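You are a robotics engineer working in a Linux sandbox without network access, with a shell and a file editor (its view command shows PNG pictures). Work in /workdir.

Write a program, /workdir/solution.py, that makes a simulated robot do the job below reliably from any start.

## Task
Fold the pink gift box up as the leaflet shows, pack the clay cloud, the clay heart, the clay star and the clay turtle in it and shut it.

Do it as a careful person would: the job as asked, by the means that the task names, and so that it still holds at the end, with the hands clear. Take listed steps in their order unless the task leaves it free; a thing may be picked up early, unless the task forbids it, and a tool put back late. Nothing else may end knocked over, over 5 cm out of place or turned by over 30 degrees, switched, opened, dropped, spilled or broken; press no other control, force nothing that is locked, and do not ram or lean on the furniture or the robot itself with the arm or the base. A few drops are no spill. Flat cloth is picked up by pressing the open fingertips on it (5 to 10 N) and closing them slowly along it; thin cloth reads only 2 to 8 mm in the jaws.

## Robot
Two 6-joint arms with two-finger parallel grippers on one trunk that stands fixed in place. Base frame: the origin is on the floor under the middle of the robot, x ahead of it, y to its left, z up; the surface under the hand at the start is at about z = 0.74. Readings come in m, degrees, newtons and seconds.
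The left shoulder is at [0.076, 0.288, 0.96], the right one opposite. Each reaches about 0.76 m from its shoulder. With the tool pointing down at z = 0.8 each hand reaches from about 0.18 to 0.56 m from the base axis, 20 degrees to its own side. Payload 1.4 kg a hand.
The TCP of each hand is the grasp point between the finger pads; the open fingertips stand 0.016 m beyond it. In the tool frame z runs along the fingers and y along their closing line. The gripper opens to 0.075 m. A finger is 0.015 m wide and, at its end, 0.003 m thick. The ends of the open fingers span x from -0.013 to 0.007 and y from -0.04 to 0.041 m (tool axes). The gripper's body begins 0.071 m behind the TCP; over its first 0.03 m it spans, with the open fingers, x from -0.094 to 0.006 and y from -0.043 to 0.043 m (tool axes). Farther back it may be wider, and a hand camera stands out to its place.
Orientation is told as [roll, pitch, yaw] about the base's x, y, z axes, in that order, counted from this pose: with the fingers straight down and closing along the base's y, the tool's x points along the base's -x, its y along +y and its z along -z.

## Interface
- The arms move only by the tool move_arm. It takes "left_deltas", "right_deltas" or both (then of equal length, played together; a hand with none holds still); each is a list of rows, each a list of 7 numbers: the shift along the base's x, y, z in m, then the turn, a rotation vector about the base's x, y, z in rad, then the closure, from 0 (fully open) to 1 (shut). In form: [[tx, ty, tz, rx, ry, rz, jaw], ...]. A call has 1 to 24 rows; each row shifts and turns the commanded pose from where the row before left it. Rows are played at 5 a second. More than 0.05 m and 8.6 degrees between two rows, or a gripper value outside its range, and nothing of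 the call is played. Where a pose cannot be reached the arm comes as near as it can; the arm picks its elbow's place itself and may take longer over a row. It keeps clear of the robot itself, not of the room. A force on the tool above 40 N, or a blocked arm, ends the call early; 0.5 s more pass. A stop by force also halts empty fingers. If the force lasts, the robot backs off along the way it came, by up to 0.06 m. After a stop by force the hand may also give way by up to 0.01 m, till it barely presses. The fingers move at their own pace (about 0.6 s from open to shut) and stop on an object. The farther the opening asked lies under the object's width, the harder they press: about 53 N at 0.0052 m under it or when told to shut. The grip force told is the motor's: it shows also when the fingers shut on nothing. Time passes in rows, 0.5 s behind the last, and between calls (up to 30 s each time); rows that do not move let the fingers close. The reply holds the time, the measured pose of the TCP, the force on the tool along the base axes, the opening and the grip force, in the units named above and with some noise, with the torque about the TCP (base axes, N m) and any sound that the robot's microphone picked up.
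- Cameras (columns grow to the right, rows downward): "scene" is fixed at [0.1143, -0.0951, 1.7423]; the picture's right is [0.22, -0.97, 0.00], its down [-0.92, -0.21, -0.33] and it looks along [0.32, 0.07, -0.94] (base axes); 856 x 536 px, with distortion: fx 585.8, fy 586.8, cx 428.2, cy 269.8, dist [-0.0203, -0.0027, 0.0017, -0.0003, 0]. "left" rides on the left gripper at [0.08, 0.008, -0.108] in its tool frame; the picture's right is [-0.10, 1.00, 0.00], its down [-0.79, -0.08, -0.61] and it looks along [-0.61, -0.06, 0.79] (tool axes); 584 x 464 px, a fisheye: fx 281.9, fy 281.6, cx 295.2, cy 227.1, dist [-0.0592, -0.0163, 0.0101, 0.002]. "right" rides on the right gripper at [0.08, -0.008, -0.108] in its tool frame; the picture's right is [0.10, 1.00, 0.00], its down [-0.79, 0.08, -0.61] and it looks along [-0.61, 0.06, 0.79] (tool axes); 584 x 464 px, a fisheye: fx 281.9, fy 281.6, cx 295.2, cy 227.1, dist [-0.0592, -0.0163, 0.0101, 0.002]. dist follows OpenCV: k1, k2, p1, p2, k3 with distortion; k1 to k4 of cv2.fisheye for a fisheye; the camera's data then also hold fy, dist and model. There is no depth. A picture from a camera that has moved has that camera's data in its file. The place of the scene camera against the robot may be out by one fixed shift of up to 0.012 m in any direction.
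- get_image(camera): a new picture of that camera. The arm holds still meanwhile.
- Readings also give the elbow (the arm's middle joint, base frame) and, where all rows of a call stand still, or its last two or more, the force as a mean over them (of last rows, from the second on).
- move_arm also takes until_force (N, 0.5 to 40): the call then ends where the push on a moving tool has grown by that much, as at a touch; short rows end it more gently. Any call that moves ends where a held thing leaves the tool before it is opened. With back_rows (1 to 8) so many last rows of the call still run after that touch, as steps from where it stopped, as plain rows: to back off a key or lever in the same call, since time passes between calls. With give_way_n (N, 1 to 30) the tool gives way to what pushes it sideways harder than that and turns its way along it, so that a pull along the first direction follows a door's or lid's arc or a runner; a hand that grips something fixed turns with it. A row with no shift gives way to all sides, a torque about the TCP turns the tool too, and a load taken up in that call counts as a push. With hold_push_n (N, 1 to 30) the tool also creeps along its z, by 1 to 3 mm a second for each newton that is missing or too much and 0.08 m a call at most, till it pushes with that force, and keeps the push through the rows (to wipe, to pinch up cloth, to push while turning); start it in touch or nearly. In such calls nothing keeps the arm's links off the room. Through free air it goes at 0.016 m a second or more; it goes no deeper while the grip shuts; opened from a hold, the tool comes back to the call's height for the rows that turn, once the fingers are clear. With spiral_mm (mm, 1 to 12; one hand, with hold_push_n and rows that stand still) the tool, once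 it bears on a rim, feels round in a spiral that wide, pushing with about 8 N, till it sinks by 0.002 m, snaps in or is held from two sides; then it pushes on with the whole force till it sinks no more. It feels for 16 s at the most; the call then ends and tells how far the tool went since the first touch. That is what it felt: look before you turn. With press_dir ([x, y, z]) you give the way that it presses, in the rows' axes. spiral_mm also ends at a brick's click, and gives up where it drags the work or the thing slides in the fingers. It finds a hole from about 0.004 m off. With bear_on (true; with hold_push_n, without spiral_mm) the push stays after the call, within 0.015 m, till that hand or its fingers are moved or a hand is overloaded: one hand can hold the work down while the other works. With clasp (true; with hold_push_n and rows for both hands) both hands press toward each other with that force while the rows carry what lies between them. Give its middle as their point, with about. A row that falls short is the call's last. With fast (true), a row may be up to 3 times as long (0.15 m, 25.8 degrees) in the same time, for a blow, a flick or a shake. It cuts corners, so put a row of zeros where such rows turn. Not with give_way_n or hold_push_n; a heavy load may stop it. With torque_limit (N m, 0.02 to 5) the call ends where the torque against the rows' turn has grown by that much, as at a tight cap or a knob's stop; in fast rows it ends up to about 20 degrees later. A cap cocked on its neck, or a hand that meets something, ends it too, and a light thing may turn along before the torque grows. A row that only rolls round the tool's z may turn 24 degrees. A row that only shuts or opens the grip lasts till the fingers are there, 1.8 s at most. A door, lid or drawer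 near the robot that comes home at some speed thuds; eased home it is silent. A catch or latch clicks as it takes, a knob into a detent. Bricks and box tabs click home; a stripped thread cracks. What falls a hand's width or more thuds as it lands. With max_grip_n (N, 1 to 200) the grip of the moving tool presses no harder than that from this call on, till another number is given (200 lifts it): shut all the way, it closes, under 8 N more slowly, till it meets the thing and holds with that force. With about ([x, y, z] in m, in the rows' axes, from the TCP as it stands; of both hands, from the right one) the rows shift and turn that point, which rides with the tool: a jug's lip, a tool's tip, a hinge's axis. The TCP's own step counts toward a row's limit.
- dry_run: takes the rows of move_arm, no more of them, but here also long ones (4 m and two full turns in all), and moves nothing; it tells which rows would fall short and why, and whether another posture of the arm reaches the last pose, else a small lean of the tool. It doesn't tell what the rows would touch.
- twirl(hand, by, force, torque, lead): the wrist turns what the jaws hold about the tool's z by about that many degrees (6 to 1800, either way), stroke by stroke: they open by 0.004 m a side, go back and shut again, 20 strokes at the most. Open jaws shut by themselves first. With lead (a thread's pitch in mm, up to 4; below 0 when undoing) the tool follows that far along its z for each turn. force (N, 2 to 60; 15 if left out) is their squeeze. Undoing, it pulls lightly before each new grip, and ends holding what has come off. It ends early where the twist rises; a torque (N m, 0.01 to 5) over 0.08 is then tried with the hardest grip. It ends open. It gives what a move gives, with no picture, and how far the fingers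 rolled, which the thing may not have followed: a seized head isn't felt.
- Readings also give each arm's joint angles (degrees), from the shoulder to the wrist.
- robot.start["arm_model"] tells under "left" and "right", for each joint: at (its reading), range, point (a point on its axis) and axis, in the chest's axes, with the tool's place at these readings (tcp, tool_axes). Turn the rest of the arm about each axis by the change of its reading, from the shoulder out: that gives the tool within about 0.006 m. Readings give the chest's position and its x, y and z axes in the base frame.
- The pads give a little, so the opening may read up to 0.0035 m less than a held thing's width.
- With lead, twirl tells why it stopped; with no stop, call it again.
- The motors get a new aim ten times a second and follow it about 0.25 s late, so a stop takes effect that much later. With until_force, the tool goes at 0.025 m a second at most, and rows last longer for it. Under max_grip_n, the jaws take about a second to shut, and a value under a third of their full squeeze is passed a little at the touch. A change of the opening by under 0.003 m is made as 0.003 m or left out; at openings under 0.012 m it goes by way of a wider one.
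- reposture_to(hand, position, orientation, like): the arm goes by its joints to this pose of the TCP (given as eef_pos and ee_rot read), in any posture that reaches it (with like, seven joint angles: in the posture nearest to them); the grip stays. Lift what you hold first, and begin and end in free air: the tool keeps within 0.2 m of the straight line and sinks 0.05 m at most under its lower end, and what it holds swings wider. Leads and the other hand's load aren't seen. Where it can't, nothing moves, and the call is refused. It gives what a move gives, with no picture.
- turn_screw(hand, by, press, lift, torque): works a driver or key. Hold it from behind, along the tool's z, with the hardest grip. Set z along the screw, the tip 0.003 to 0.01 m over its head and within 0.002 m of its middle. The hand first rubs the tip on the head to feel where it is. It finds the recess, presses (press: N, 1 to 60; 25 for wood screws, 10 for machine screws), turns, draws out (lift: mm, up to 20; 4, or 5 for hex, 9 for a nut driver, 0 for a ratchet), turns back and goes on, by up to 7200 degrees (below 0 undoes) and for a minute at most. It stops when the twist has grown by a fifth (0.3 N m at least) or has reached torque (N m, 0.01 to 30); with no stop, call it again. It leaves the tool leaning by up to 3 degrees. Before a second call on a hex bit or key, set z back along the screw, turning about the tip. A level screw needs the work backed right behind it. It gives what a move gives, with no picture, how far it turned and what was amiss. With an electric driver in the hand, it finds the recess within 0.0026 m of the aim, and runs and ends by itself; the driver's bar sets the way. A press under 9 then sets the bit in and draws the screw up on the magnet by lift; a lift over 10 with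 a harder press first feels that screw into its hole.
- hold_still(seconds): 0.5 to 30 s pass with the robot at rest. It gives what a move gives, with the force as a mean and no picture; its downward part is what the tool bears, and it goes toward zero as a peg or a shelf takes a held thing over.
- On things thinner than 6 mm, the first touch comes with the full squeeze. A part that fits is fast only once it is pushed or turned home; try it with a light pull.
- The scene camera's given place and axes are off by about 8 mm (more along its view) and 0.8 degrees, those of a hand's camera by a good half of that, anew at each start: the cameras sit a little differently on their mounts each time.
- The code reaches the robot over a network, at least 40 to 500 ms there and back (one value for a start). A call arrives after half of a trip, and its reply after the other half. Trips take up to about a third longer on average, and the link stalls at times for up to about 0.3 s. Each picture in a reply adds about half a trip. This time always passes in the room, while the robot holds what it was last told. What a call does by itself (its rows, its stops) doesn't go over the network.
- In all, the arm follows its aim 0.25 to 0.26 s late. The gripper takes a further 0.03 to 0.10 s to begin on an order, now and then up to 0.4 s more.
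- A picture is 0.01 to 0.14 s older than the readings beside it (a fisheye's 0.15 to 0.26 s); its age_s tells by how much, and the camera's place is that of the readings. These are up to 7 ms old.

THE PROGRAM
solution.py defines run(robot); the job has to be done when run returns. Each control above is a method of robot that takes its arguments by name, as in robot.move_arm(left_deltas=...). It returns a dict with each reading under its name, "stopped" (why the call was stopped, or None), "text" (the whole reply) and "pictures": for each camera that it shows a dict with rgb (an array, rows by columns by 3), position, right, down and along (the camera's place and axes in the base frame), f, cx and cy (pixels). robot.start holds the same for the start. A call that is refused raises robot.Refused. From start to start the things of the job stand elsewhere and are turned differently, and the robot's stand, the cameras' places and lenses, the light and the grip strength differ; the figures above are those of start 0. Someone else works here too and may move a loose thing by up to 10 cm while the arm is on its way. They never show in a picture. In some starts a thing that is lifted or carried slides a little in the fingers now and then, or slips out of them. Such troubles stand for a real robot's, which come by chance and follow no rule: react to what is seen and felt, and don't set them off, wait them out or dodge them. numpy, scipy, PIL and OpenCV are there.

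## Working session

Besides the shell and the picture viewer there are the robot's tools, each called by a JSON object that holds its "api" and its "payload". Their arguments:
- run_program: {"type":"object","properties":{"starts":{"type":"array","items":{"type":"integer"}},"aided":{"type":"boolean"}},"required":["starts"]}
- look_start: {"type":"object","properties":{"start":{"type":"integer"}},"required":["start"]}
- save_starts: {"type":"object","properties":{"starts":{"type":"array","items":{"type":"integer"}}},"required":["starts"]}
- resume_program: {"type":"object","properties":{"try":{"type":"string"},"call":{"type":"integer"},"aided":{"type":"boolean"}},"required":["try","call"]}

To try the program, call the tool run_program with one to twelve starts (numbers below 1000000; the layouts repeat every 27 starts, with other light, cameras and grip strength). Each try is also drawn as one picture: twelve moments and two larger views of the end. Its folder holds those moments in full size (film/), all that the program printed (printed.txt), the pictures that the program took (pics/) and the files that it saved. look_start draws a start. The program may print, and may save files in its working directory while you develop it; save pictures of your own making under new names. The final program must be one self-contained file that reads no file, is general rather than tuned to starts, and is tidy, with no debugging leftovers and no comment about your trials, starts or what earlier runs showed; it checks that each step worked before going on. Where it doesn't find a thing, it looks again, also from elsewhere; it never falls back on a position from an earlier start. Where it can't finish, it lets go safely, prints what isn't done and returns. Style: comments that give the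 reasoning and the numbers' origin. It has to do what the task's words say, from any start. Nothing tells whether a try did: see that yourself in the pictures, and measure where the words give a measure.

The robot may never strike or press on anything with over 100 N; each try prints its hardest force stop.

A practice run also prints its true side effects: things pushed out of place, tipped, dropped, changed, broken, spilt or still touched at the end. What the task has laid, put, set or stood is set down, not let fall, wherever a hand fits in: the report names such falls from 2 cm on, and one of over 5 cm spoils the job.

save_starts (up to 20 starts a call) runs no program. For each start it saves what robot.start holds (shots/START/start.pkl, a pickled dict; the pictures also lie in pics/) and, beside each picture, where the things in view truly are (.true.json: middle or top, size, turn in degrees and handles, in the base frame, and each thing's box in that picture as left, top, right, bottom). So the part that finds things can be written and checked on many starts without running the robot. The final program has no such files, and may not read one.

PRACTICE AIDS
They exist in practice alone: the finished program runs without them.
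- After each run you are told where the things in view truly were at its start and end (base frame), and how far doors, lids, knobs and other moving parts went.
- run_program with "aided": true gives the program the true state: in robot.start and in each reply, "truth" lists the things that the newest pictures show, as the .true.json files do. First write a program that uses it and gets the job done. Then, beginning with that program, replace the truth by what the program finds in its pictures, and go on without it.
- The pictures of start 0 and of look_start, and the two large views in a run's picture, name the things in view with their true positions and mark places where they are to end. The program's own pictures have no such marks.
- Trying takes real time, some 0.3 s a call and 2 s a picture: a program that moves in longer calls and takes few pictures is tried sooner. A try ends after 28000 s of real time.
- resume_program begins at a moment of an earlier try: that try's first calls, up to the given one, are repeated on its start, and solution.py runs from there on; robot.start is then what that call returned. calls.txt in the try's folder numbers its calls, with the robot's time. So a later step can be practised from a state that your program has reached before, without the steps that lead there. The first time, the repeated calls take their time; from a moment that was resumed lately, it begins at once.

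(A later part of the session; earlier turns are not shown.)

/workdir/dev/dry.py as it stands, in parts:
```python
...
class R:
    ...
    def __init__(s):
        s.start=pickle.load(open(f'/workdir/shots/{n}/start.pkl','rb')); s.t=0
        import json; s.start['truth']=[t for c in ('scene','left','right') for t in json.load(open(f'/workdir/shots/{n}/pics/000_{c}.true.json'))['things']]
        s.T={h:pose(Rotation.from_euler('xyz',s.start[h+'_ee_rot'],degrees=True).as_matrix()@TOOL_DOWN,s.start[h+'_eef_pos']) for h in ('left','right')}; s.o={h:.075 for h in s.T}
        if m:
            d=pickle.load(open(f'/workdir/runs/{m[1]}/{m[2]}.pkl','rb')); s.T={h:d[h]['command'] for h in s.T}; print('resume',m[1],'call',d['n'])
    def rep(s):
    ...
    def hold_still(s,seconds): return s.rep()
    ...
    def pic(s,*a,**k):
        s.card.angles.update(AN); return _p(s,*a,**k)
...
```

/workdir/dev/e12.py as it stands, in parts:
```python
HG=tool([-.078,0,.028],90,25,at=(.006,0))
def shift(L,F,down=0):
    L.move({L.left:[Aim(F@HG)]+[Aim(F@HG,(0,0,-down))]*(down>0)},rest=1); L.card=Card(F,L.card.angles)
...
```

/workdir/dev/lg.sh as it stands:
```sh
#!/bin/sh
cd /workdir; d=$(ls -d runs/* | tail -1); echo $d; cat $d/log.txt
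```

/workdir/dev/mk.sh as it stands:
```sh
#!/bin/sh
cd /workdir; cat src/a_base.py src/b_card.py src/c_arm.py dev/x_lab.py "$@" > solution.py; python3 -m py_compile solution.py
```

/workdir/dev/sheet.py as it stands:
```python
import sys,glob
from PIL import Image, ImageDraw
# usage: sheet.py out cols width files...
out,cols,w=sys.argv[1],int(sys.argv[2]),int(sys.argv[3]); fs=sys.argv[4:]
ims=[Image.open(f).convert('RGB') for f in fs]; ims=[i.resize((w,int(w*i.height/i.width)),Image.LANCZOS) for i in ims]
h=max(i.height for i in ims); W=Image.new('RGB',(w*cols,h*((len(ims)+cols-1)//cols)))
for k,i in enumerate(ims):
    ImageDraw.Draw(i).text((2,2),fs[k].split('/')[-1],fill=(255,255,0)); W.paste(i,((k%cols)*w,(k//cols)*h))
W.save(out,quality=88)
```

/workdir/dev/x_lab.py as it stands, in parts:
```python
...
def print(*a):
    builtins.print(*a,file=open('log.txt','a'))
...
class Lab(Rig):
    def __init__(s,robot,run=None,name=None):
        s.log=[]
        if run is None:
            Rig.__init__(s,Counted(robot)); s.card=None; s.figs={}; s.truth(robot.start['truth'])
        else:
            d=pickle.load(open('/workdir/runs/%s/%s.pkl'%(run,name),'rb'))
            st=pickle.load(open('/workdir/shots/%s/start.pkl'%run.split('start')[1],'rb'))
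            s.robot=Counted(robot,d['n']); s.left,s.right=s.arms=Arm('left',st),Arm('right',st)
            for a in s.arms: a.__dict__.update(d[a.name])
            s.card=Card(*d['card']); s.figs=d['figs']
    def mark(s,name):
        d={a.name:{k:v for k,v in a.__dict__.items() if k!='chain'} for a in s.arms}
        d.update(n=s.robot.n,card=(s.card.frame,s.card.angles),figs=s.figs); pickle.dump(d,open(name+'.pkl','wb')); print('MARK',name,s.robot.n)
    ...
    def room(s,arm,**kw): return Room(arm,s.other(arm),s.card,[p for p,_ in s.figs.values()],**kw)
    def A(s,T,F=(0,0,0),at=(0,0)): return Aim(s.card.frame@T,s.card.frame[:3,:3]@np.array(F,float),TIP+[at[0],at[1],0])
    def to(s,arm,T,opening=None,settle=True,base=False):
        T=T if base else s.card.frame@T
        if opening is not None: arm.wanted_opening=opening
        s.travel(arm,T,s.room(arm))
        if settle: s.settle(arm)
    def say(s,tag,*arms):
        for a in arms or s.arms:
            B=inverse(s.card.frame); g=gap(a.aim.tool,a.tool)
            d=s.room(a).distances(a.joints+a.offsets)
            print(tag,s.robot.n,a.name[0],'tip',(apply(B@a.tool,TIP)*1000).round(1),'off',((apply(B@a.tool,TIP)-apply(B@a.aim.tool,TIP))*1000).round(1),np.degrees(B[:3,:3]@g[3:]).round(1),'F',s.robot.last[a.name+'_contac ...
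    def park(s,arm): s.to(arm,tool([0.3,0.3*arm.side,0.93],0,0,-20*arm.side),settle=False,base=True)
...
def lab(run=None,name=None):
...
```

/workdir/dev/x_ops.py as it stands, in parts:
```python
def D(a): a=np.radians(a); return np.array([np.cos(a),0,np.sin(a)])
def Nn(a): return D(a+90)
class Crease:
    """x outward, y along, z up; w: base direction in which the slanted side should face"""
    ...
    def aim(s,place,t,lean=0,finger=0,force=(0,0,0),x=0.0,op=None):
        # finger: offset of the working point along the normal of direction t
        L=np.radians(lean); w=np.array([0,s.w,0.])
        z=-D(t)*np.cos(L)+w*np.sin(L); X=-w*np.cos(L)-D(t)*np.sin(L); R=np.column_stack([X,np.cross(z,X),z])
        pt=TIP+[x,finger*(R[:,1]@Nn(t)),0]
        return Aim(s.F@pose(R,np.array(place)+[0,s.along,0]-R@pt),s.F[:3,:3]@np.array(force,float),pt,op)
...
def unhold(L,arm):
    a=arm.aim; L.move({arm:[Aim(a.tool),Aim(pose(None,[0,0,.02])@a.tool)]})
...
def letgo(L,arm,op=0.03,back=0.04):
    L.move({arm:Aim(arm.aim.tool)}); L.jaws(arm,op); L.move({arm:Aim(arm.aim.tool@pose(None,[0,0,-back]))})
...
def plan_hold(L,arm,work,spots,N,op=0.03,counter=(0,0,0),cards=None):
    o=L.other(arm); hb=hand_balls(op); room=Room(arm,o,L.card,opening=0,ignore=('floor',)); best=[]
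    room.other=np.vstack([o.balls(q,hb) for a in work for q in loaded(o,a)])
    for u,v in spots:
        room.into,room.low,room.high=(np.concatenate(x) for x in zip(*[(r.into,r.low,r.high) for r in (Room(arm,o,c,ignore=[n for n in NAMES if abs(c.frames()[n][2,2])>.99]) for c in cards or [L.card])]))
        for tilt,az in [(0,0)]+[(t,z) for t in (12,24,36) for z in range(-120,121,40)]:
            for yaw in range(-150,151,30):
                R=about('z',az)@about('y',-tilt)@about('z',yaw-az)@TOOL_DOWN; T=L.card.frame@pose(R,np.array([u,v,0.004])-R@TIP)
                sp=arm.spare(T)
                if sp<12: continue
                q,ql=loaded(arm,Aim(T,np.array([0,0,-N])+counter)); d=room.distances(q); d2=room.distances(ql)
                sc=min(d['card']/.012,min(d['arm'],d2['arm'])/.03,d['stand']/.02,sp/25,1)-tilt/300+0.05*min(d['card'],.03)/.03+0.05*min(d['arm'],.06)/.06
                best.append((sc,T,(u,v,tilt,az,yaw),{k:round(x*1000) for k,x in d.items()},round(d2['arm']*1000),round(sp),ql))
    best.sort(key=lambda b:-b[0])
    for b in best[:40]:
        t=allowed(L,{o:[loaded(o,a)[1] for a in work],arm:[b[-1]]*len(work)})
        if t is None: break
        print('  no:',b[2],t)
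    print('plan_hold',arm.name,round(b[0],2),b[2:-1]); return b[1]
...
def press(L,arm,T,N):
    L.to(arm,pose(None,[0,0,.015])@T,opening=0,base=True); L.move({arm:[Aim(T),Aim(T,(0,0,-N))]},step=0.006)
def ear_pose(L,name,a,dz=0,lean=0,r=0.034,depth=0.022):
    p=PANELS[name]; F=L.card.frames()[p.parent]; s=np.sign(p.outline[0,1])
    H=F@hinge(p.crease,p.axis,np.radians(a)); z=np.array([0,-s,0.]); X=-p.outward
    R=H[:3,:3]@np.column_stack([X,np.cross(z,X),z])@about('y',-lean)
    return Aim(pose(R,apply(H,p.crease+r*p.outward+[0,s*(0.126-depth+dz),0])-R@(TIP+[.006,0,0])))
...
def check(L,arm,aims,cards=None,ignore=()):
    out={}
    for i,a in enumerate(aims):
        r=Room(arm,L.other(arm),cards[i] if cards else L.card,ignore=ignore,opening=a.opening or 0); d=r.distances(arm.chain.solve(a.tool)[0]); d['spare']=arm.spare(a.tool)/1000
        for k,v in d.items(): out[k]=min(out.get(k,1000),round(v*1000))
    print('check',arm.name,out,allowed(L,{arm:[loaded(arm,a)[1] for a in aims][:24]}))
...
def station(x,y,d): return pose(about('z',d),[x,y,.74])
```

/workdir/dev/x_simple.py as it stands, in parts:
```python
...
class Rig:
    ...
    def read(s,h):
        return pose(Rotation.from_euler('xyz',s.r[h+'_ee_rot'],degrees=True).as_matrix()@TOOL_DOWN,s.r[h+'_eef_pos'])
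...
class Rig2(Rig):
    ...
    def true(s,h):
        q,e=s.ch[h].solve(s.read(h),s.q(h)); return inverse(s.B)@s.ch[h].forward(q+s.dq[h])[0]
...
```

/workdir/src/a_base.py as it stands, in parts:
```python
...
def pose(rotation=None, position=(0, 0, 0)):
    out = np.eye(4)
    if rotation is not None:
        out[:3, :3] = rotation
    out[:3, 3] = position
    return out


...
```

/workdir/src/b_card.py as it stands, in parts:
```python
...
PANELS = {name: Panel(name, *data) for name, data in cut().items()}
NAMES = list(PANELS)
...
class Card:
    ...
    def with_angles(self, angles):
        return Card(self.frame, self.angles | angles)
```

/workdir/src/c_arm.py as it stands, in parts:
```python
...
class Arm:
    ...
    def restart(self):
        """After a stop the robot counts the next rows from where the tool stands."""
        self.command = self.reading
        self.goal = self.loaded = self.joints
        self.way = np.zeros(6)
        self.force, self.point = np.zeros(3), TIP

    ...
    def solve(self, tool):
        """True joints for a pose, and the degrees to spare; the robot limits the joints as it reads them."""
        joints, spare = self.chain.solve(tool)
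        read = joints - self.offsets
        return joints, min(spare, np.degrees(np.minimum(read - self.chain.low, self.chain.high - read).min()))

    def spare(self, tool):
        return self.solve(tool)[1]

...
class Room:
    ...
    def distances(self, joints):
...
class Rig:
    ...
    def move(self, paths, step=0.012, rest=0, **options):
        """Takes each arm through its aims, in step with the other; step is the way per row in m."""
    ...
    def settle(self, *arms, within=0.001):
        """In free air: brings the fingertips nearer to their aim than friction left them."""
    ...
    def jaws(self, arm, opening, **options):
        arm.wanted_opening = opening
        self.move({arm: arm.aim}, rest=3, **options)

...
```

View /workdir/pics/s.jpg

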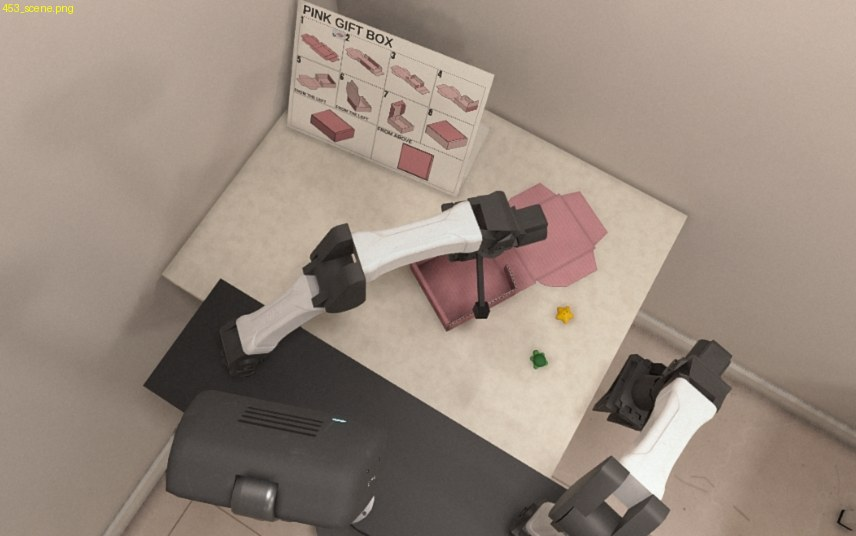

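```bash
cd /workdir && python3 - <<'E'
s=open('dev/x_lab.py').read()
s=s.replace("            for a in s.arms: a.__dict__.update(d[a.name])\n","""            for a in s.arms:
                a.__dict__.update(d[a.name]); a.command=a.reading; a.trim=np.zeros(6)
                if not a.force.any(): a.restart()
""")
open('dev/x_lab.py','w').write(s)
s=open('dev/dry.py').read()
s=s.replace("d[h]['command']","d[h]['reading']")
open('dev/dry.py','w').write(s)
E
dev/mk.sh dev/x_ops.py dev/e12.py && python3 dev/dry.py
```

```text
resume 032_start19 call 375
check right {'table': 107, 'card': 1000, 'things': 1000, 'stand': 125, 'arm': 69, 'spare': 45} None
MARK raised 413
check right {'table': 128, 'card': 1000, 'things': 1000, 'stand': 45, 'arm': 121, 'spare': 16} None
MARK lw 433
check right {'table': 151, 'card': 1000, 'things': 1000, 'stand': 11, 'arm': 105, 'spare': 7} None
MARK rw 455

time 102
```

{"api": "resume_program", "payload": {"try": "032_start19", "call": 375, "aided": true}}

```text
start 19: the program ran to its end; ended at 809 s after 85 calls; force stops 0; side effects: giftbox front is still touched; giftbox inner is still touched; picture: runs/034_start19/film.png
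truly, at the start (base frame, m): pink gift box middle [0.35, 0.018, 0.741], turned -93.0 degrees; clay cloud middle [0.424, 0.207, 0.749], turned -146.0 degrees; pink gift box inside top [0.352, 0.018, 0.743], turned -93.0 degrees; clay heart middle [0.338, 0.32, 0.749], turned 172.0 degrees; clay star middle [0.479, -0.173, 0.749], turned -18.0 degrees; clay turtle middle [0.369, -0.171, 0.749], turned 141.0 degrees; pink gift box left side middle [0.356, 0.12, 0.741], turned to -0.0 degrees (shut 90.0, open 0.0); pink gift box left back ear middle [0.462, 0.114, 0.741], turned to 0.0 degrees (shut 90.0, open 0.0); pink gift box left front ear middle [0.249, 0.126, 0.741], turned to -0.0 degrees (shut 90.0, open 0.0); pink gift box back wall middle [0.457, 0.012, 0.741], turned to -0.0 degrees (shut 90.0, open 0.0); pink gift box front wall middle [0.243, 0.025, 0.741], turned to -0.0 degrees (shut 90.0, open 0.0); pink gift box wall top middle [0.214, 0.026, 0.741], turned to -0.0 degrees (shut 90.0, open 0.0); pink gift box left lid wing middle [0.567, 0.097, 0.741], turned to 0.0 degrees (shut 90.0, open 0.0); pink gift box inner wall middle [0.185, 0.028, 0.741], turned to 0.0 degrees (shut 90.0, open 0.0); pink gift box right side middle [0.344, -0.084, 0.741], turned to -0.0 degrees (shut 90.0, open 0.0); pink gift box lid middle [0.559, 0.006, 0.741], turned to 0.0 degrees (shut 90.0, open 0.0)
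truly, at the end (base frame, m): pink gift box middle [0.492, -0.068, 0.745], turned 150.0 degrees; clay cloud middle [0.424, 0.207, 0.749], turned -146.0 degrees; pink gift box inside top [0.492, -0.069, 0.746], turned 150.0 degrees; clay heart middle [0.338, 0.32, 0.749], turned 172.0 degrees; clay star middle [0.516, -0.209, 0.749], turned 25.0 degrees; pink gift box inner wall middle [0.531, -0.002, 0.768], turned to 94.9 degrees (shut 90.0, open 0.0); pink gift box wall top middle [0.533, 0.001, 0.793], turned to 85.6 degrees (shut 90.0, open 0.0); pink gift box front wall middle [0.534, 0.003, 0.767], turned to 89.5 degrees (shut 90.0, open 0.0); pink gift box right front ear middle [0.492, 0.024, 0.768], turned to 89.6 degrees (shut 90.0, open 0.0); pink gift box right side middle [0.427, -0.028, 0.771], turned to 89.1 degrees (shut 90.0, open 0.0); pink gift box left side middle [0.559, -0.106, 0.77], turned to 89.0 degrees (shut 90.0, open 0.0); pink gift box lid flap middle [0.347, -0.317, 0.826], turned to -1.4 degrees (shut 90.0, open 0.0); pink gift box right back ear middle [0.408, -0.115, 0.774], turned to 78.4 degrees (shut 90.0, open 0.0); pink gift box left back ear middle [0.492, -0.166, 0.774], turned to 74.1 degrees (shut 90.0, open 0.0); pink gift box back wall middle [0.438, -0.16, 0.748], turned to -1.4 degrees (shut 90.0, open 0.0); pink gift box right lid wing middle [0.31, -0.198, 0.784], turned to 0.5 degrees (shut 90.0, open 0.0)
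truly, parts that move: pink gift box left side turns from 90 (shut) to 0 (open) degrees: -0 at the start, -0 to 89.1 on the way, 89 at the end; pink gift box left back ear turns from 90 (shut) to 0 (open) degrees: 0 at the start, 0 to 74.2 on the way, 74.1 at the end; pink gift box left front ear turns from 90 (shut) to 0 (open) degrees: -0 at the start, -0 to 90 on the way, 89.6 at the end; pink gift box back wall turns from 90 (shut) to 0 (open) degrees: -0 at the start, -1.9 to -0 on the way, -1.4 at the end; pink gift box front wall turns from 90 (shut) to 0 (open) degrees: -0 at the start, -0 to 90.4 on the way, 89.5 at the end; pink gift box wall top turns from 90 (shut) to 0 (open) degrees: -0 at the start, -0 to 88.1 on the way, 85.6 at the end; pink gift box left lid wing turns from 90 (shut) to 0 (open) degrees: 0 at the start, 0 to 154.6 on the way, 81.9 at the end; pink gift box inner wall turns from 90 (shut) to 0 (open) degrees: 0 at the start, 0 to 94.9 on the way, 94.9 at the end
```

```bash
cd /workdir && dev/lg.sh | cut -c1-230; ls $(ls -d runs/* | tail -1)/pics/*.png | sed 's/.*\///' | tr '\n' ' '
```

```text
runs/034_start19
front 384 r tip [-81.9 -28.2  28.8] off [-3.9 -3.  -2.9] [-0.8  0.8  0.2] F [0.8, 1.1, 0.6] op 8.9 spare 57 {'card': -5}
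  pic  389 {'box': ([0.43, 0.038, 0.742], -30.0, 0), 'rim': 86.0, 'inner': 93.2}
hold 398 l tip [-75.3   5.6  30.9] off [2.7 0.1 0.3] [-0.  -0.3 -0.2] F [-2.2, 1.8, 0.2] op 8.6 spare 14 {'card': -5}
  pic  402 {'box': ([0.457, 0.004, 0.758], -85.0, 12), 'inner': 94.8, 'back': -1.9, 'lid': -0.8}
  pic  407 {'box': ([0.459, 0.006, 0.758], -85.0, 11), 'lid': 1.6}
flat 408 l tip [-81.9   3.6  30. ] off [-3.9 -1.8 -0.5] [0.2 0.6 0.3] F [-0.9, 1.3, 3.1] op 8.6 spare 66 {'card': -5}
flat 408 r tip [272.1   8.1  94.1] off [ 5.4  3.2 -4.2] [ 0.1 -1.2 -0.5] F [2.5, -2.1, -1.8] op 49.9 spare 41 {}
  pic  410 {'box': ([0.458, 0.002, 0.742], -85.0, 0), 'front': 90.4, 'flap': 2.0, 'lid': 12.0}
check right {'table': 107, 'card': 1000, 'things': 1000, 'stand': 125, 'arm': 69, 'spare': 45} None
up 412 r tip [215.6   9.1 161.4] off [-1.1  2.3 -1.1] [-0.1  0.2  1.1] F [-1.7, -1.2, -2.3] op 49.9 spare 64 {}
  pic  414 {'box': ([0.458, 0.002, 0.742], -85.0, 0), 'flap': 2.8, 'lid': 40.4}
up 415 r tip [136.2   9.3 212.2] off [-1.6  2.6  0.4] [ 0.2 -0.4  1.4] F [-3.7, -1.7, -1.6] op 49.9 spare 57 {}
  pic  417 {'box': ([0.458, 0.002, 0.742], -85.0, 0), 'lid': 68.2}
up 418 r tip [ 39.   10.4 226.5] off [-6.5  3.7  0.9] [0.7 0.3 2. ] F [-2.6, -2.2, -1.4] op 49.9 spare 52 {}
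  pic  420 {'box': ([0.458, 0.002, 0.742], -85.0, 0), 'back': -0.2, 'lid': 26.8}
  pic  421 {'box': ([0.458, 0.002, 0.742], -85.0, 0)}
  pic  425 {'box': ([0.458, 0.002, 0.742], -85.0, 0), 'flap': 1.2, 'back': -0.0}
MARK raised 426
  pic  429 {'box': ([0.436, 0.074, 0.742], 232.0, 0)}
check right {'table': 54, 'card': 1000, 'things': 1000, 'stand': -37, 'arm': 219, 'spare': 12} None
  pic around 439 {'box': ([0.436, 0.074, 0.742], 232.0, 0)}
pinch 440 r tip [234.5  97.2  59.3] off [-1.1 -0.2  1.5] [-1.1 -0.3 -0.5] F [2.9, -2.6, -0.4] op 2.2 spare 25 {'card': -3}
mid 441 r tip [222.8  70.9  80.2] off [-3.1  2.5  3.1] [-1.2 -0.2  0. ] F [2.6, 0.9, -0.8] op 2.2 spare 38 {}
  pic  443 {'box': ([0.437, 0.074, 0.742], 232.0, 0), 'left wing': 95.9}
top 444 r tip [230.9  49.5  69.1] off [-2.4  2.3  5.6] [-1.1 -1.4  0.3] F [1.5, 1.1, 2.0] op 2.2 spare 12 {'card': 1, 'stand': -30}
  pic  447 {'box': ([0.437, 0.074, 0.742], 232.0, 0), 'left wing': 154.6, 'flap': -3.3, 'lid': 27.8}
  pic rest 452 {'box': ([0.437, 0.074, 0.742], 232.0, 0), 'flap': -1.4, 'lid': 25.8}
MARK lw 452
  pic  456 {'box': ([0.492, -0.068, 0.745], 240.0, 2), 'back': -1.4}
check right {'table': 77, 'card': 1000, 'things': 1000, 'stand': -63, 'arm': 222, 'spare': -14} right hand would fall short: row 1, 2, 3 (row 1: joint 3 at its end (1 is at the shoulder); short by 0.021 m and 18.0 degrees; another
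Traceback (most recent call last):
  File "solution.py", line 643, in g
    try: f(L)
         ~^^^
  File "solution.py", line 806, in run
    L.park(R); shift(L,station(.49,-.07,-120)@tilt(4),1); L.pic('left','scene'); wing(L,'right wing',a0=22); L.mark('rw')
                                                                                 ~~~~^^^^^^^^^^^^^^^^^^^^^^
  File "solution.py", line 786, in wing
    L.to(R,S(.04).tool,opening=.04,base=True); L.move({R:S(0)}); L.settle(R); L.pic('right',tag='around')
    ~~~~^^^^^^^^^^^^^^^^^^^^^^^^^^^^^^^^^^^^^
  File "solution.py", line 619, in to
    s.travel(arm,T,s.room(arm))
    ~~~~~~~~^^^^^^^^^^^^^^^^^^^
  File "solution.py", line 522, in travel
    raise Trouble(f"the {arm.name} hand cannot reach that far")
<run_path>.Trouble: the right hand cannot reach that far

  pic fail 460 {'box': ([0.492, -0.068, 0.745], 240.0, 2)}
436_right.png 450_right.png 463_scene.png 464_left.png 469_right.png 471_right.png 472_left.png 475_right.png 476_left.png 478_right.png 479_left.png 481_right.png 482_left.png 483_scene.png 486_right.png 487_left.png 490_left.png 491_scene.png 501_right.png 504_right.png 505_left.png 507_right.png 508_left.png 509_scene.png 513_right.png 514_left.png 517_left.png 518_scene.png 520_scene.png 521_left.png 522_right.png 
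```

```bash
cd /workdir
python3 - <<'E'
s=open('/workdir/dev/e12.py').read()
head=s[:s.index("@lab(")]
open('/workdir/dev/x_ops.py','a').write(head)
open('/workdir/dev/e13.py','w').write('''def refold(L,name,top,wait=0):
    R=L.right; now=L.card.angles[name]
    sc,lean=max((min(15,min(R.spare(ear_pose(L,name,a,dz,lean).tool) for a,dz in ((now,.04),(now,0),(top,0))))-abs(lean)*.1,lean) for lean in (0,10,20))
    E=lambda a,dz=0: ear_pose(L,name,a,dz,lean,r=0.04); print('ear',sc,lean); check(L,R,[E(now,.04)]+[E(a) for a in np.linspace(now,top,6)],ignore=NAMES)
    L.to(R,E(now,.04).tool,opening=.025,base=True); L.move({R:E(now)}); L.jaws(R,0,max_grip_n=40)
    L.move({R:[E(a) for a in np.linspace(now,top,8)]},step=.02,rest=1); L.say('top',R); L.pic('right',tag='top')
    if wait: L.robot.hold_still(seconds=wait); L.pic('right')
    L.move({R:[E(a) for a in np.linspace(top,85,6)]},step=.02); L.jaws(R,.02); L.move({R:E(85,.04)}); L.card.angles[name]=83; L.pic('right',tag='rest')
def lid_aim(L,b,lam,r,t,lean=35,finger=0,f=0,dn=0,op=None):
    C=Crease(L.card.with_angles({'back':b}),'lid',[1,0,0]); return C.aim(r*D(lam)-Nn(lam)*dn,t-b,lean,finger,f*Nn(lam),x=.006,op=op)
@lab('034_start19','lw')
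def run(L):
    R,Lf=L.right,L.left
    L.park(R); shift(L,station(.44,.03,-90),3); L.pic('left','scene')
    refold(L,'left back ear',160); refold(L,'left back ear',160,25); refold(L,'right back ear',168); L.mark('ears2')
    P=lambda b,lam,r=.165,**k: lid_aim(L,b,lam,r,min(b+lam+20,80),finger=-.025,**k)
    L.to(R,P(0,26,.215,dn=.015).tool,opening=.05,base=True); L.move({R:[P(0,26,dn=.015),P(0,26)]})
    arc=[P(b,min(50,28+b),f=1.2) for b in np.linspace(0,88,12)]; check(L,R,arc,ignore=NAMES)
    for i in (0,4,8): L.move({R:arc[i:i+4]}); L.say('up',R); L.pic('right','left','scene')
    L.move({R:[P(b,b/3+15) for b in np.linspace(88,35,8)]+[P(35,27,.22)]}); L.card.angles['back']=50; L.pic('right','left','scene'); L.mark('raised')
''')
E
dev/mk.sh dev/x_ops.py dev/e13.py && python3 dev/dry.py
```

```text
resume 034_start19 call 452
ear -46.736164586260315 0
check right {'table': 27, 'card': 1000, 'things': 1000, 'stand': 4, 'arm': -20, 'spare': -47} None
Traceback (most recent call last):
  File "solution.py", line 643, in g
    try: f(L)
         ~^^^
  File "solution.py", line 806, in run
    refold(L,'left back ear',160); refold(L,'left back ear',160,25); refold(L,'right back ear',168); L.mark('ears2')
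    ~~~~~~^^^^^^^^^^^^^^^^^^^^^^^
  File "solution.py", line 796, in refold
    L.to(R,E(now,.04).tool,opening=.025,base=True); L.move({R:E(now)}); L.jaws(R,0,max_grip_n=40)
    ~~~~^^^^^^^^^^^^^^^^^^^^^^^^^^^^^^^^^^^^^^^^^^
  File "solution.py", line 619, in to
    s.travel(arm,T,s.room(arm))
    ~~~~~~~~^^^^^^^^^^^^^^^^^^^
  File "solution.py", line 522, in travel
    raise Trouble(f"the {arm.name} hand cannot reach that far")
Trouble: the right hand cannot reach that far


time 5
```

```bash
cd /workdir && python3 - <<'E'
s=open('dev/x_ops.py').read()
s=s.replace("def ear_pose(L,name,a,dz=0,lean=0,r=0.034,depth=0.022):","def ear_pose(L,name,a,dz=0,lean=0,r=0.034,depth=0.022,flip=1):").replace("X=-p.outward\n","X=-p.outward*flip\n")
open('dev/x_ops.py','w').write(s)
s=open('dev/e13.py').read()
a=s.index("    sc,lean=max("); b=s.index("    L.to(R,E(now,.04)")
s=s[:a]+'''    def score(lean,flip):
        Ts=[ear_pose(L,name,a,dz,lean,r=.045,flip=flip).tool for a,dz in ((now,.04),(now,0),(120,0),(top,0))]; room=L.room(R,opening=.01)
        return min(15,*[min(R.spare(T),1000*room.distances(R.solve(T)[0])['arm']-20) for T in Ts])-abs(lean)*.1
    sc,lean,flip=max((score(lean,flip),lean,flip) for lean in (-20,-10,0,10,20) for flip in (1,-1))
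    E=lambda a,dz=0: ear_pose(L,name,a,dz,lean,r=0.045,flip=flip); print('ear',sc,lean,flip); check(L,R,[E(now,.04)]+[E(a) for a in np.linspace(now,top,6)],ignore=[name])
'''+s[b:]
open('dev/e13.py','w').write(s)
E
cp dev/e13.py /tmp/e13.py; for st in ".44,.03,-90" ".42,.06,-110" ".42,.06,-130" ".42,.03,-70"; do echo $st; sed "s/station(.44,.03,-90)/station($st)/" /tmp/e13.py > dev/e13.py;  dev/mk.sh dev/x_ops.py dev/e13.py && python3 dev/dry.py | grep -E "^(ear|check|Trouble)" | cut -c1-150; done
```

```text
.44,.03,-90
ear -46.3071827447564 -10 1
check right {'table': 23, 'card': 5, 'things': 1000, 'stand': 1, 'arm': -28, 'spare': -45} None
Trouble: the right hand cannot reach that far
.42,.06,-110
ear -27.266490826384867 20 1
check right {'table': 29, 'card': 3, 'things': 1000, 'stand': 58, 'arm': -2, 'spare': -25} None
Trouble: the right hand cannot reach that far
.42,.06,-130
ear -19.383185505876256 20 1
check right {'table': 29, 'card': 3, 'things': 1000, 'stand': 140, 'arm': -2, 'spare': -2} None
Trouble: the right hand cannot reach that far
.42,.03,-70
ear -50.89025685568659 0 -1
check right {'table': 27, 'card': 4, 'things': 1000, 'stand': 4, 'arm': -31, 'spare': -25} None
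Trouble: the right hand cannot reach that far
```

```bash
cd /workdir && python3 - <<'E'
s=open('/tmp/e13.py').read()
a=s.index("    def score("); b=s.index("    L.to(R,E(now,.04)")
s=s[:a]+'''    def score(lean,flip): return min(15,*[R.spare(ear_pose(L,name,a,dz,lean,r=.045,flip=flip).tool) for a,dz in ((now,.04),(now,0),(120,0),(top,0))])-abs(lean)*.1
    sc,lean,flip=max((score(lean,flip),lean,flip) for lean in (0,10,20) for flip in (1,-1))
    E=lambda a,dz=0: ear_pose(L,name,a,dz,lean,r=0.045,flip=flip); print('ear',sc,lean,flip); sg=np.sign(PANELS[name].outline[0,1])
    if not L.left.force.any(): L.park(R); press(L,L.left,plan_hold(L,L.left,[E(now,.04)]+[E(a) for a in np.linspace(now,top,6)],[(-.04,-.04*sg),(-.03,-.03*sg)],10),10)
'''+s[b:]
s=s.replace("shift(L,station(.44,.03,-90),3); L.pic('left','scene')","shift(L,station(.42,.04,-135),3); letgo(L,Lf,back=.05); L.pic('left','scene')")
s=s.replace("refold(L,'right back ear',168); L.mark('ears2')","unhold(L,Lf); refold(L,'right back ear',168); unhold(L,Lf); L.park(R); L.mark('ears2')\n    L.to(Lf,HG@pose(None,[0,0,-.045]),opening=.03); L.move({Lf:L.A(HG)}); L.settle(Lf); L.jaws(Lf,0,max_grip_n=60); shift(L,station(.46,.02,-85),3); L.pic('left','scene')")
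open('dev/e13.py','w').write(s)
E
dev/mk.sh dev/x_ops.py dev/e13.py && python3 dev/dry.py | cut -c1-200
```

```text
resume 034_start19 call 452
ear 11.646685604671811 0 1
plan_hold left -0.3 ((-0.03, np.float64(-0.03), 36, 80, 120), {'table': 1, 'card': -1, 'things': 1000, 'stand': 100, 'arm': -5}, 15, 51)
ear 15.0 0 1
ear 14.0 10 1
plan_hold left -0.35 ((-0.03, np.float64(0.03), 36, 40, 60), {'table': 0, 'card': -1, 'things': 1000, 'stand': 67, 'arm': -7}, -4, 53)
MARK ears2 501
check right {'table': 94, 'card': 1000, 'things': 1000, 'stand': 116, 'arm': -51, 'spare': 44} None
MARK raised 527

time 108
```

```bash
cd /workdir && python3 - <<'E'
s=open('dev/x_ops.py').read()
s=s.replace("    for u,v in spots:\n","    for u,v,*z in spots:\n").replace("np.array([u,v,0.004])","np.array([u,v,*(z or [0.004])])").replace("sc=min(d['card']/.012,","sc=min(1 if z else d['card']/.012,")
open('dev/x_ops.py','w').write(s)
s=open('dev/e13.py').read()
s=s.replace("[(-.04,-.04*sg),(-.03,-.03*sg)]","[(-.078,-.04*sg,.056)]").replace("P(b,min(50,28+b),f=1.2) for b in np.linspace(0,88,12)","P(b,min(48,28+b),f=1.2) for b in np.linspace(0,66,12)").replace("[P(b,b/3+15) for b in np.linspace(88,35,8)]+[P(35,27,.22)]","[P(b,b/2+15) for b in np.linspace(66,20,8)]+[P(20,25,.22)]")
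open('dev/e13.py','w').write(s)
E
dev/mk.sh dev/x_ops.py dev/e13.py && python3 dev/dry.py | cut -c1-200
```

```text
resume 034_start19 call 452
ear 11.646685604671811 0 1
plan_hold left 0.96 ((-0.078, np.float64(-0.04), 24, 40, 150), {'table': 53, 'card': 2, 'things': 1000, 'stand': 168, 'arm': 46}, 48, 40)
ear 15.0 0 1
ear 14.0 10 1
plan_hold left 0.91 ((-0.078, np.float64(0.04), 36, 40, 90), {'table': 53, 'card': 1, 'things': 1000, 'stand': 53, 'arm': 40}, 41, 26)
MARK ears2 501
check right {'table': 94, 'card': 1000, 'things': 1000, 'stand': 122, 'arm': 25, 'spare': 45} None
MARK raised 527

time 107
```

{"api": "resume_program", "payload": {"try": "034_start19", "call": 452, "aided": true}}

```text
start 19: the program ran to its end; ended at 979 s after 81 calls; force stops 0; side effects: none; picture: runs/035_start19/film.png
truly, at the start (base frame, m): pink gift box middle [0.35, 0.018, 0.741], turned -93.0 degrees; clay cloud middle [0.424, 0.207, 0.749], turned -146.0 degrees; pink gift box inside top [0.352, 0.018, 0.743], turned -93.0 degrees; clay heart middle [0.338, 0.32, 0.749], turned 172.0 degrees; clay star middle [0.479, -0.173, 0.749], turned -18.0 degrees; clay turtle middle [0.369, -0.171, 0.749], turned 141.0 degrees; pink gift box left side middle [0.356, 0.12, 0.741], turned to -0.0 degrees (shut 90.0, open 0.0); pink gift box left back ear middle [0.462, 0.114, 0.741], turned to 0.0 degrees (shut 90.0, open 0.0); pink gift box left front ear middle [0.249, 0.126, 0.741], turned to -0.0 degrees (shut 90.0, open 0.0); pink gift box back wall middle [0.457, 0.012, 0.741], turned to -0.0 degrees (shut 90.0, open 0.0); pink gift box front wall middle [0.243, 0.025, 0.741], turned to -0.0 degrees (shut 90.0, open 0.0); pink gift box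 wall top middle [0.214, 0.026, 0.741], turned to -0.0 degrees (shut 90.0, open 0.0); pink gift box left lid wing middle [0.567, 0.097, 0.741], turned to 0.0 degrees (shut 90.0, open 0.0); pink gift box inner wall middle [0.185, 0.028, 0.741], turned to 0.0 degrees (shut 90.0, open 0.0); pink gift box right side middle [0.344, -0.084, 0.741], turned to -0.0 degrees (shut 90.0, open 0.0); pink gift box lid middle [0.559, 0.006, 0.741], turned to 0.0 degrees (shut 90.0, open 0.0)
truly, at the end (base frame, m): pink gift box middle [0.583, 0.07, 0.742], turned -105.0 degrees; clay cloud middle [0.424, 0.207, 0.749], turned -146.0 degrees; pink gift box inside top [0.584, 0.07, 0.743], turned -105.0 degrees; clay heart middle [0.338, 0.32, 0.749], turned 172.0 degrees; clay star middle [0.479, -0.173, 0.749], turned -18.0 degrees; clay turtle middle [0.369, -0.173, 0.749], turned 142.0 degrees; pink gift box front wall middle [0.503, 0.091, 0.767], turned to 89.5 degrees (shut 90.0, open 0.0); pink gift box wall top middle [0.507, 0.09, 0.792], turned to 93.5 degrees (shut 90.0, open 0.0); pink gift box right side middle [0.563, -0.003, 0.767], turned to 91.5 degrees (shut 90.0, open 0.0); pink gift box left side middle [0.602, 0.144, 0.767], turned to 89.9 degrees (shut 90.0, open 0.0); pink gift box right back ear middle [0.652, 0.002, 0.766], turned to 78.3 degrees (shut 90.0, open 0.0); pink gift box left back ear middle [0.678, 0.096, 0.767], turned to 74.0 degrees (shut 90.0, open 0.0); pink gift box back wall middle [0.686, 0.043, 0.742], turned to 1.1 degrees (shut 90.0, open 0.0); pink gift box left lid wing middle [0.752, 0.103, 0.822], turned to 81.6 degrees (shut 90.0, open 0.0); pink gift box lid middle [0.748, 0.026, 0.809], turned to 59.2 degrees (shut 90.0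, open 0.0); pink gift box right lid wing middle [0.721, -0.061, 0.815], turned to 16.5 degrees (shut 90.0, open 0.0)
truly, parts that move: pink gift box left side turns from 90 (shut) to 0 (open) degrees: -0 at the start, -0 to 89.9 on the way, 89.9 at the end; pink gift box left back ear turns from 90 (shut) to 0 (open) degrees: 0 at the start, 0 to 74.5 on the way, 74 at the end; pink gift box left front ear turns from 90 (shut) to 0 (open) degrees: -0 at the start, -0 to 89.6 on the way, 89.6 at the end; pink gift box back wall turns from 90 (shut) to 0 (open) degrees: -0 at the start, -2.6 to 6.2 on the way, 1.1 at the end; pink gift box front wall turns from 90 (shut) to 0 (open) degrees: -0 at the start, -0 to 90.5 on the way, 89.5 at the end; pink gift box wall top turns from 90 (shut) to 0 (open) degrees: -0 at the start, -0 to 95 on the way, 93.5 at the end; pink gift box left lid wing turns from 90 (shut) to 0 (open) degrees: 0 at the start, 0 to 154.6 on the way, 81.6 at the end; pink gift box inner wall turns from 90 (shut) to 0 (open) degrees: 0 at the start, 0 to 96.8 on the way, 85.7 at the end
```

```bash
cd /workdir && dev/lg.sh | cut -c1-200; ls $(ls -d runs/* | tail -1)/pics/*.png | sed 's/.*\///' | tr '\n' ' '
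```

```text
runs/035_start19
  pic  459 {'box': ([0.42, 0.041, 0.742], 225.0, 0), 'rim': 84.6}
ear 11.644268477126465 0 1
plan_hold left 0.96 ((-0.078, np.float64(-0.04), 24, 40, 150), {'table': 53, 'card': 2, 'things': 1000, 'stand': 168, 'arm': 46}, 48, 40)
top 474 r tip [54.9 22.5 36.4] off [ 24.8 -37.1   7.2] [-3.1 -5.6  3.1] F [-15.5, -4.4, 2.6] op 0.0 spare 15 {}
  pic top 475 {'box': ([0.517, 0.033, 0.778], -70.0, 27), 'rim': 94.2, 'inner': 86.3, 'right side': 91.5, 'left side': 89.7, 'back': -1.1, 'right wing': 16.8}
  pic rest 479 {'box': ([0.515, 0.033, 0.779], -71.0, 28), 'rim': 95.0, 'inner': 85.5}
ear 15.0 0 1
top 486 r tip [49.3 17.9 36.6] off [ 19.2 -41.3   7.6] [-4.3 -4.3  3.2] F [-15.7, -2.3, 3.3] op 0.0 spare 15 {}
  pic top 487 {'box': ([0.515, 0.032, 0.779], -71.0, 28), 'left back ear': 74.0}
  pic  489 {'box': ([0.519, 0.032, 0.778], -70.0, 27)}
  pic rest 493 {'box': ([0.518, 0.032, 0.779], -71.0, 28), 'rim': 95.0, 'inner': 85.5}
ear 14.095483790490674 0 1
  no: (-0.078, np.float64(0.04), 36, 40, 90) right hand would fall short: row 7 (row 7: the arm would meet the other arm; short by 0.017 m and 19.0 degrees; another posture of the arm reaches the last
plan_hold left -0.09 ((-0.078, np.float64(0.04), 36, 40, -150), {'table': 50, 'card': -1, 'things': 1000, 'stand': 60, 'arm': 19}, 0, 29)
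top 510 r tip [ 52.6 -28.6  64.4] off [24.5 36.6 35.7] [-0.6 -4.8 -5. ] F [-5.6, -14.3, 3.2] op 0.0 spare 14 {'arm': 14}
  pic top 511 {'box': ([0.61, 0.079, 0.771], -15.0, 16), 'left back ear': 74.0, 'back': 1.0, 'lid': 60.5}
  pic rest 515 {'box': ([0.609, 0.074, 0.754], -16.0, 9), 'right back ear': 78.3, 'lid': 58.3}
MARK ears2 517
  pic  530 {'box': ([0.583, 0.07, 0.742], -15.0, 0), 'rim': 93.5, 'lid': 59.2}
Traceback (most recent call last):
  File "solution.py", line 643, in g
    try: f(L)
         ~^^^
  File "solution.py", line 811, in run
    L.to(R,P(0,26,.215,dn=.015).tool,opening=.05,base=True); L.move({R:[P(0,26,dn=.015),P(0,26)]})
    ~~~~^^^^^^^^^^^^^^^^^^^^^^^^^^^^^^^^^^^^^^^^^^^^^^^^^^^
  File "solution.py", line 619, in to
    s.travel(arm,T,s.room(arm))
    ~~~~~~~~^^^^^^^^^^^^^^^^^^^
  File "solution.py", line 522, in travel
    raise Trouble(f"the {arm.name} hand cannot reach that far")
<run_path>.Trouble: the right hand cannot reach that far

  pic fail 533 {'box': ([0.583, 0.07, 0.742], -15.0, 0)}
517_left.png 523_left.png 524_scene.png 540_right.png 544_right.png 553_right.png 555_right.png 560_right.png 578_right.png 582_right.png 597_left.png 598_scene.png 599_scene.png 600_left.png 601_right.png 
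```

```bash
cd /workdir && python3 dev/sheet.py pics/s.jpg 3 480 runs/035_start19/pics/{523_left,524_scene,540_right}.png runs/035_start19/film/{01,02,03}*.png; sed -n '455,476p' runs/035_start19/calls.txt | tr '\n' ';'
```

```text
455 804.2 s move_arm;456 806.5 s move_arm;457 808.5 s move_arm;458 808.9 s get_image;459 809.5 s get_image;460 811.1 s move_arm;461 811.7 s dry_run;462 816.1 s move_arm;463 817.4 s move_arm;464 818.9 s move_arm;465 820.2 s move_arm;466 822.2 s move_arm;467 826.0 s move_arm;468 829.6 s move_arm;469 830.9 s move_arm;470 832.2 s move_arm;471 833.6 s move_arm;472 835.4 s move_arm;473 837.7 s move_arm;474 841.9 s move_arm;475 842.4 s get_image;476 846.8 s move_arm;
```

View /workdir/pics/s.jpg

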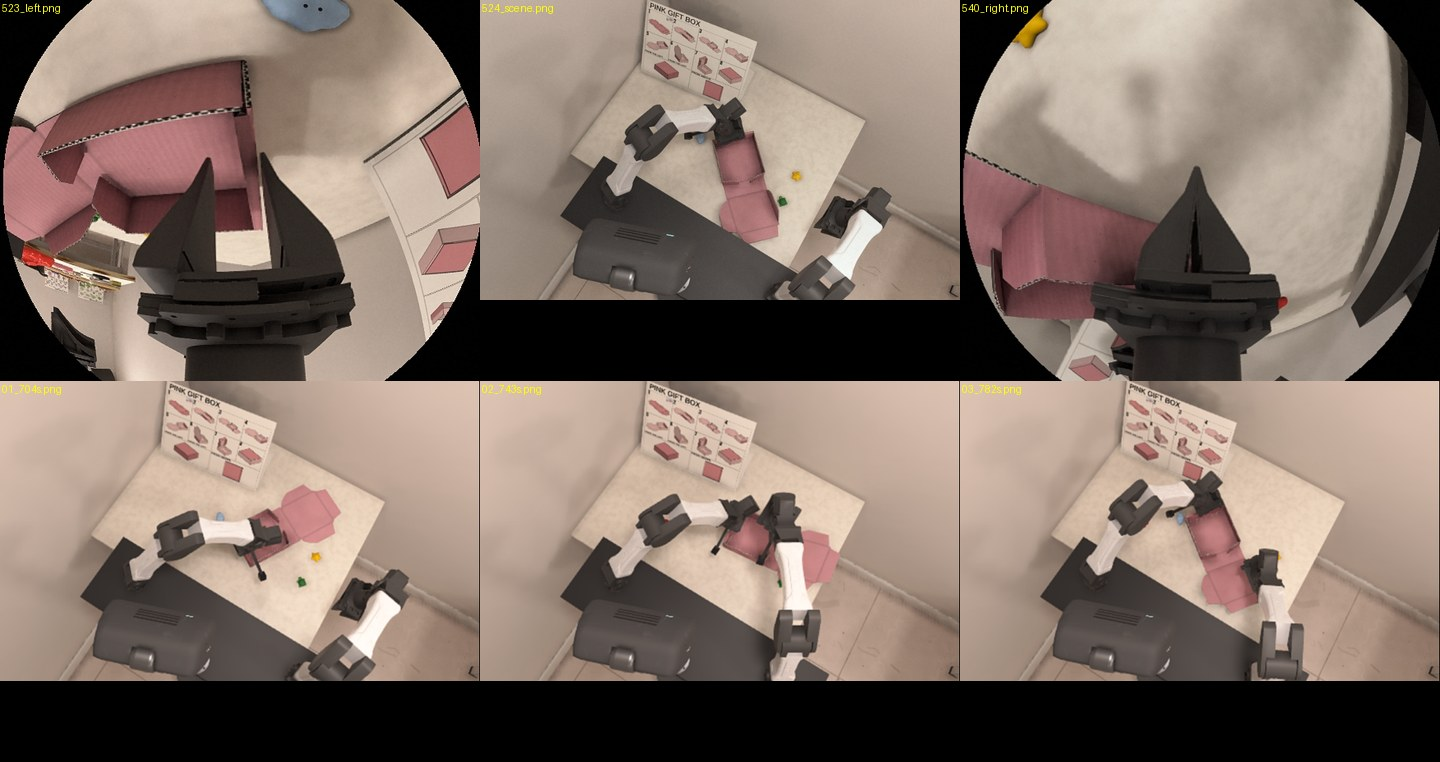

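```bash
cd /workdir && ls runs/035_start19/film; python3 dev/sheet.py pics/s.jpg 2 700 runs/035_start19/film/{04,05,06,08}*.png
```

```text
00_667s.png
01_704s.png
02_743s.png
03_782s.png
04_810s.png
05_853s.png
06_853s.png
07_898s.png
08_946s.png
09_977s.png
10_977s.png
11_979s.png
```

View /workdir/pics/s.jpg

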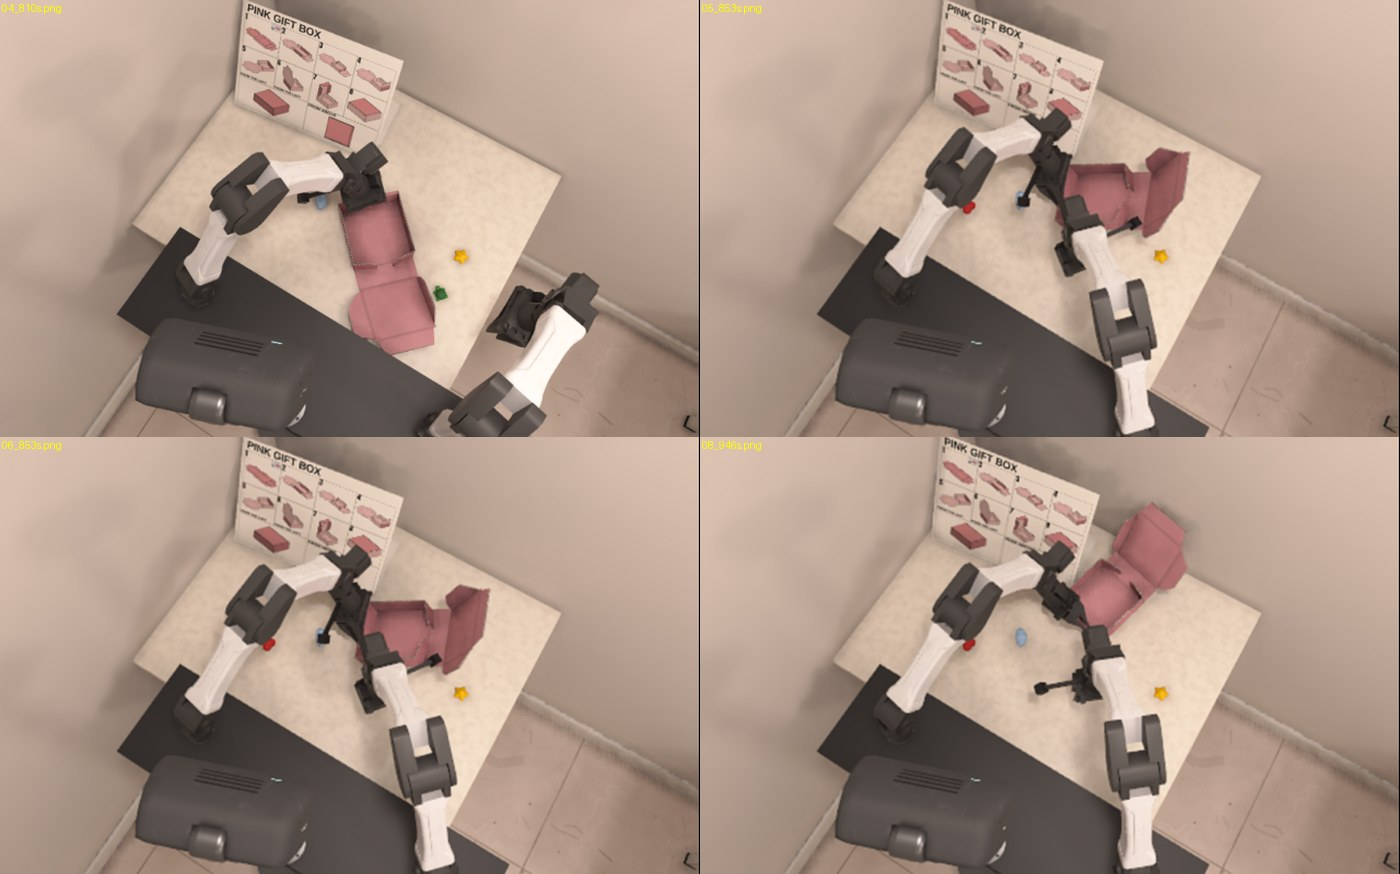

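```bash
cd /workdir
cat dev/t2.py | head -40; ls pics; python3 -c "
import json
for n in (0,3,19):
    print([t['name'] for t in json.load(open(f'/workdir/shots/{n}/pics/000_scene.true.json'))['things'] if 'gift box ' not in t['name']])"
```

```text
import json,pickle
exec(open('src/a_base.py').read());exec(open('src/b_card.py').read())
S=300
tiles=[]
for s in range(27):
    seen={}
    for c in ('scene','left','right'):
        for t in json.load(open(f'shots/{s}/pics/000_{c}.true.json'))['things']: seen[t['name']]=t
    st=pickle.load(open(f'shots/{s}/start.pkl','rb')); v=View(st['pictures']['scene'])
    W,H=300,250; k=270.
    gy,gx=np.meshgrid(0.55-np.arange(W)/k,0.93-np.arange(H)/k)
    px=v.project(apply(inverse(v.frame),np.stack([gx,gy,np.full_like(gx,0.74)],-1))).astype('float32')
    im=cv2.remap(v.rgb,px[...,0],px[...,1],cv2.INTER_LINEAR)[...,::-1].copy()
    P=lambda p:(int((0.55-p[1])*k),int((0.93-p[0])*k))
    b=seen['pink gift box']; B=pose(about('z',b['yaw']+90),b['centre'])
    for p in apply(B,np.column_stack([EDGE_POINT,0*EDGE_PANEL])): cv2.circle(im,P(p),0,(255,0,255),-1)
    for n,c in (('cloud',(255,200,0)),('heart',(0,0,255)),('star',(0,255,255)),('turtle',(0,200,0))):
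        if 'clay '+n in seen: cv2.circle(im,P(seen['clay '+n]['centre']),5,c,2)
    for n,t in seen.items():
        if not n.startswith(('clay','pink')): print(s,n,t['centre'],t['yaw'])
    for y in (.3,-.3): cv2.circle(im,P((.06,y)),4,(255,255,255),-1)
    cv2.line(im,P((0,0)),P((.9,0)),(255,255,255),1)
    cv2.putText(im,str(s),(3,15),0,0.5,(0,255,0),1); tiles.append(im)
tiles+=[0*tiles[0]]*3
cv2.imwrite('pics/s.jpg',np.vstack([np.hstack(tiles[i:i+6]) for i in range(0,30,6)]))
g.png
g2.png
leaf.png
rect15.png
rect16.png
rect9.png
s.jpg
sheet.png
['pink gift box', 'clay cloud', 'clay heart', 'clay star', 'clay turtle']
['pink gift box', 'clay cloud', 'clay heart', 'clay star', 'clay turtle']
['pink gift box', 'clay cloud', 'clay heart', 'clay star', 'clay turtle']
```

```bash
cd /workdir && python3 - <<'E'
s=open('dev/t2.py').read()
s=s.replace("    cv2.line(im,P((0,0)),P((.9,0)),(255,255,255),1)\n","""    for x in (.2,.4,.6,.8):
        for y in (-.4,-.2,0,.2,.4): cv2.drawMarker(im,P((x,y)),(255,0,0),0,5)
""")
open('dev/t2.py','w').write(s)
E
python3 dev/t2.py
```

```text
4 box leaflet [0.595, 0.403, 0.873] -106.0
```

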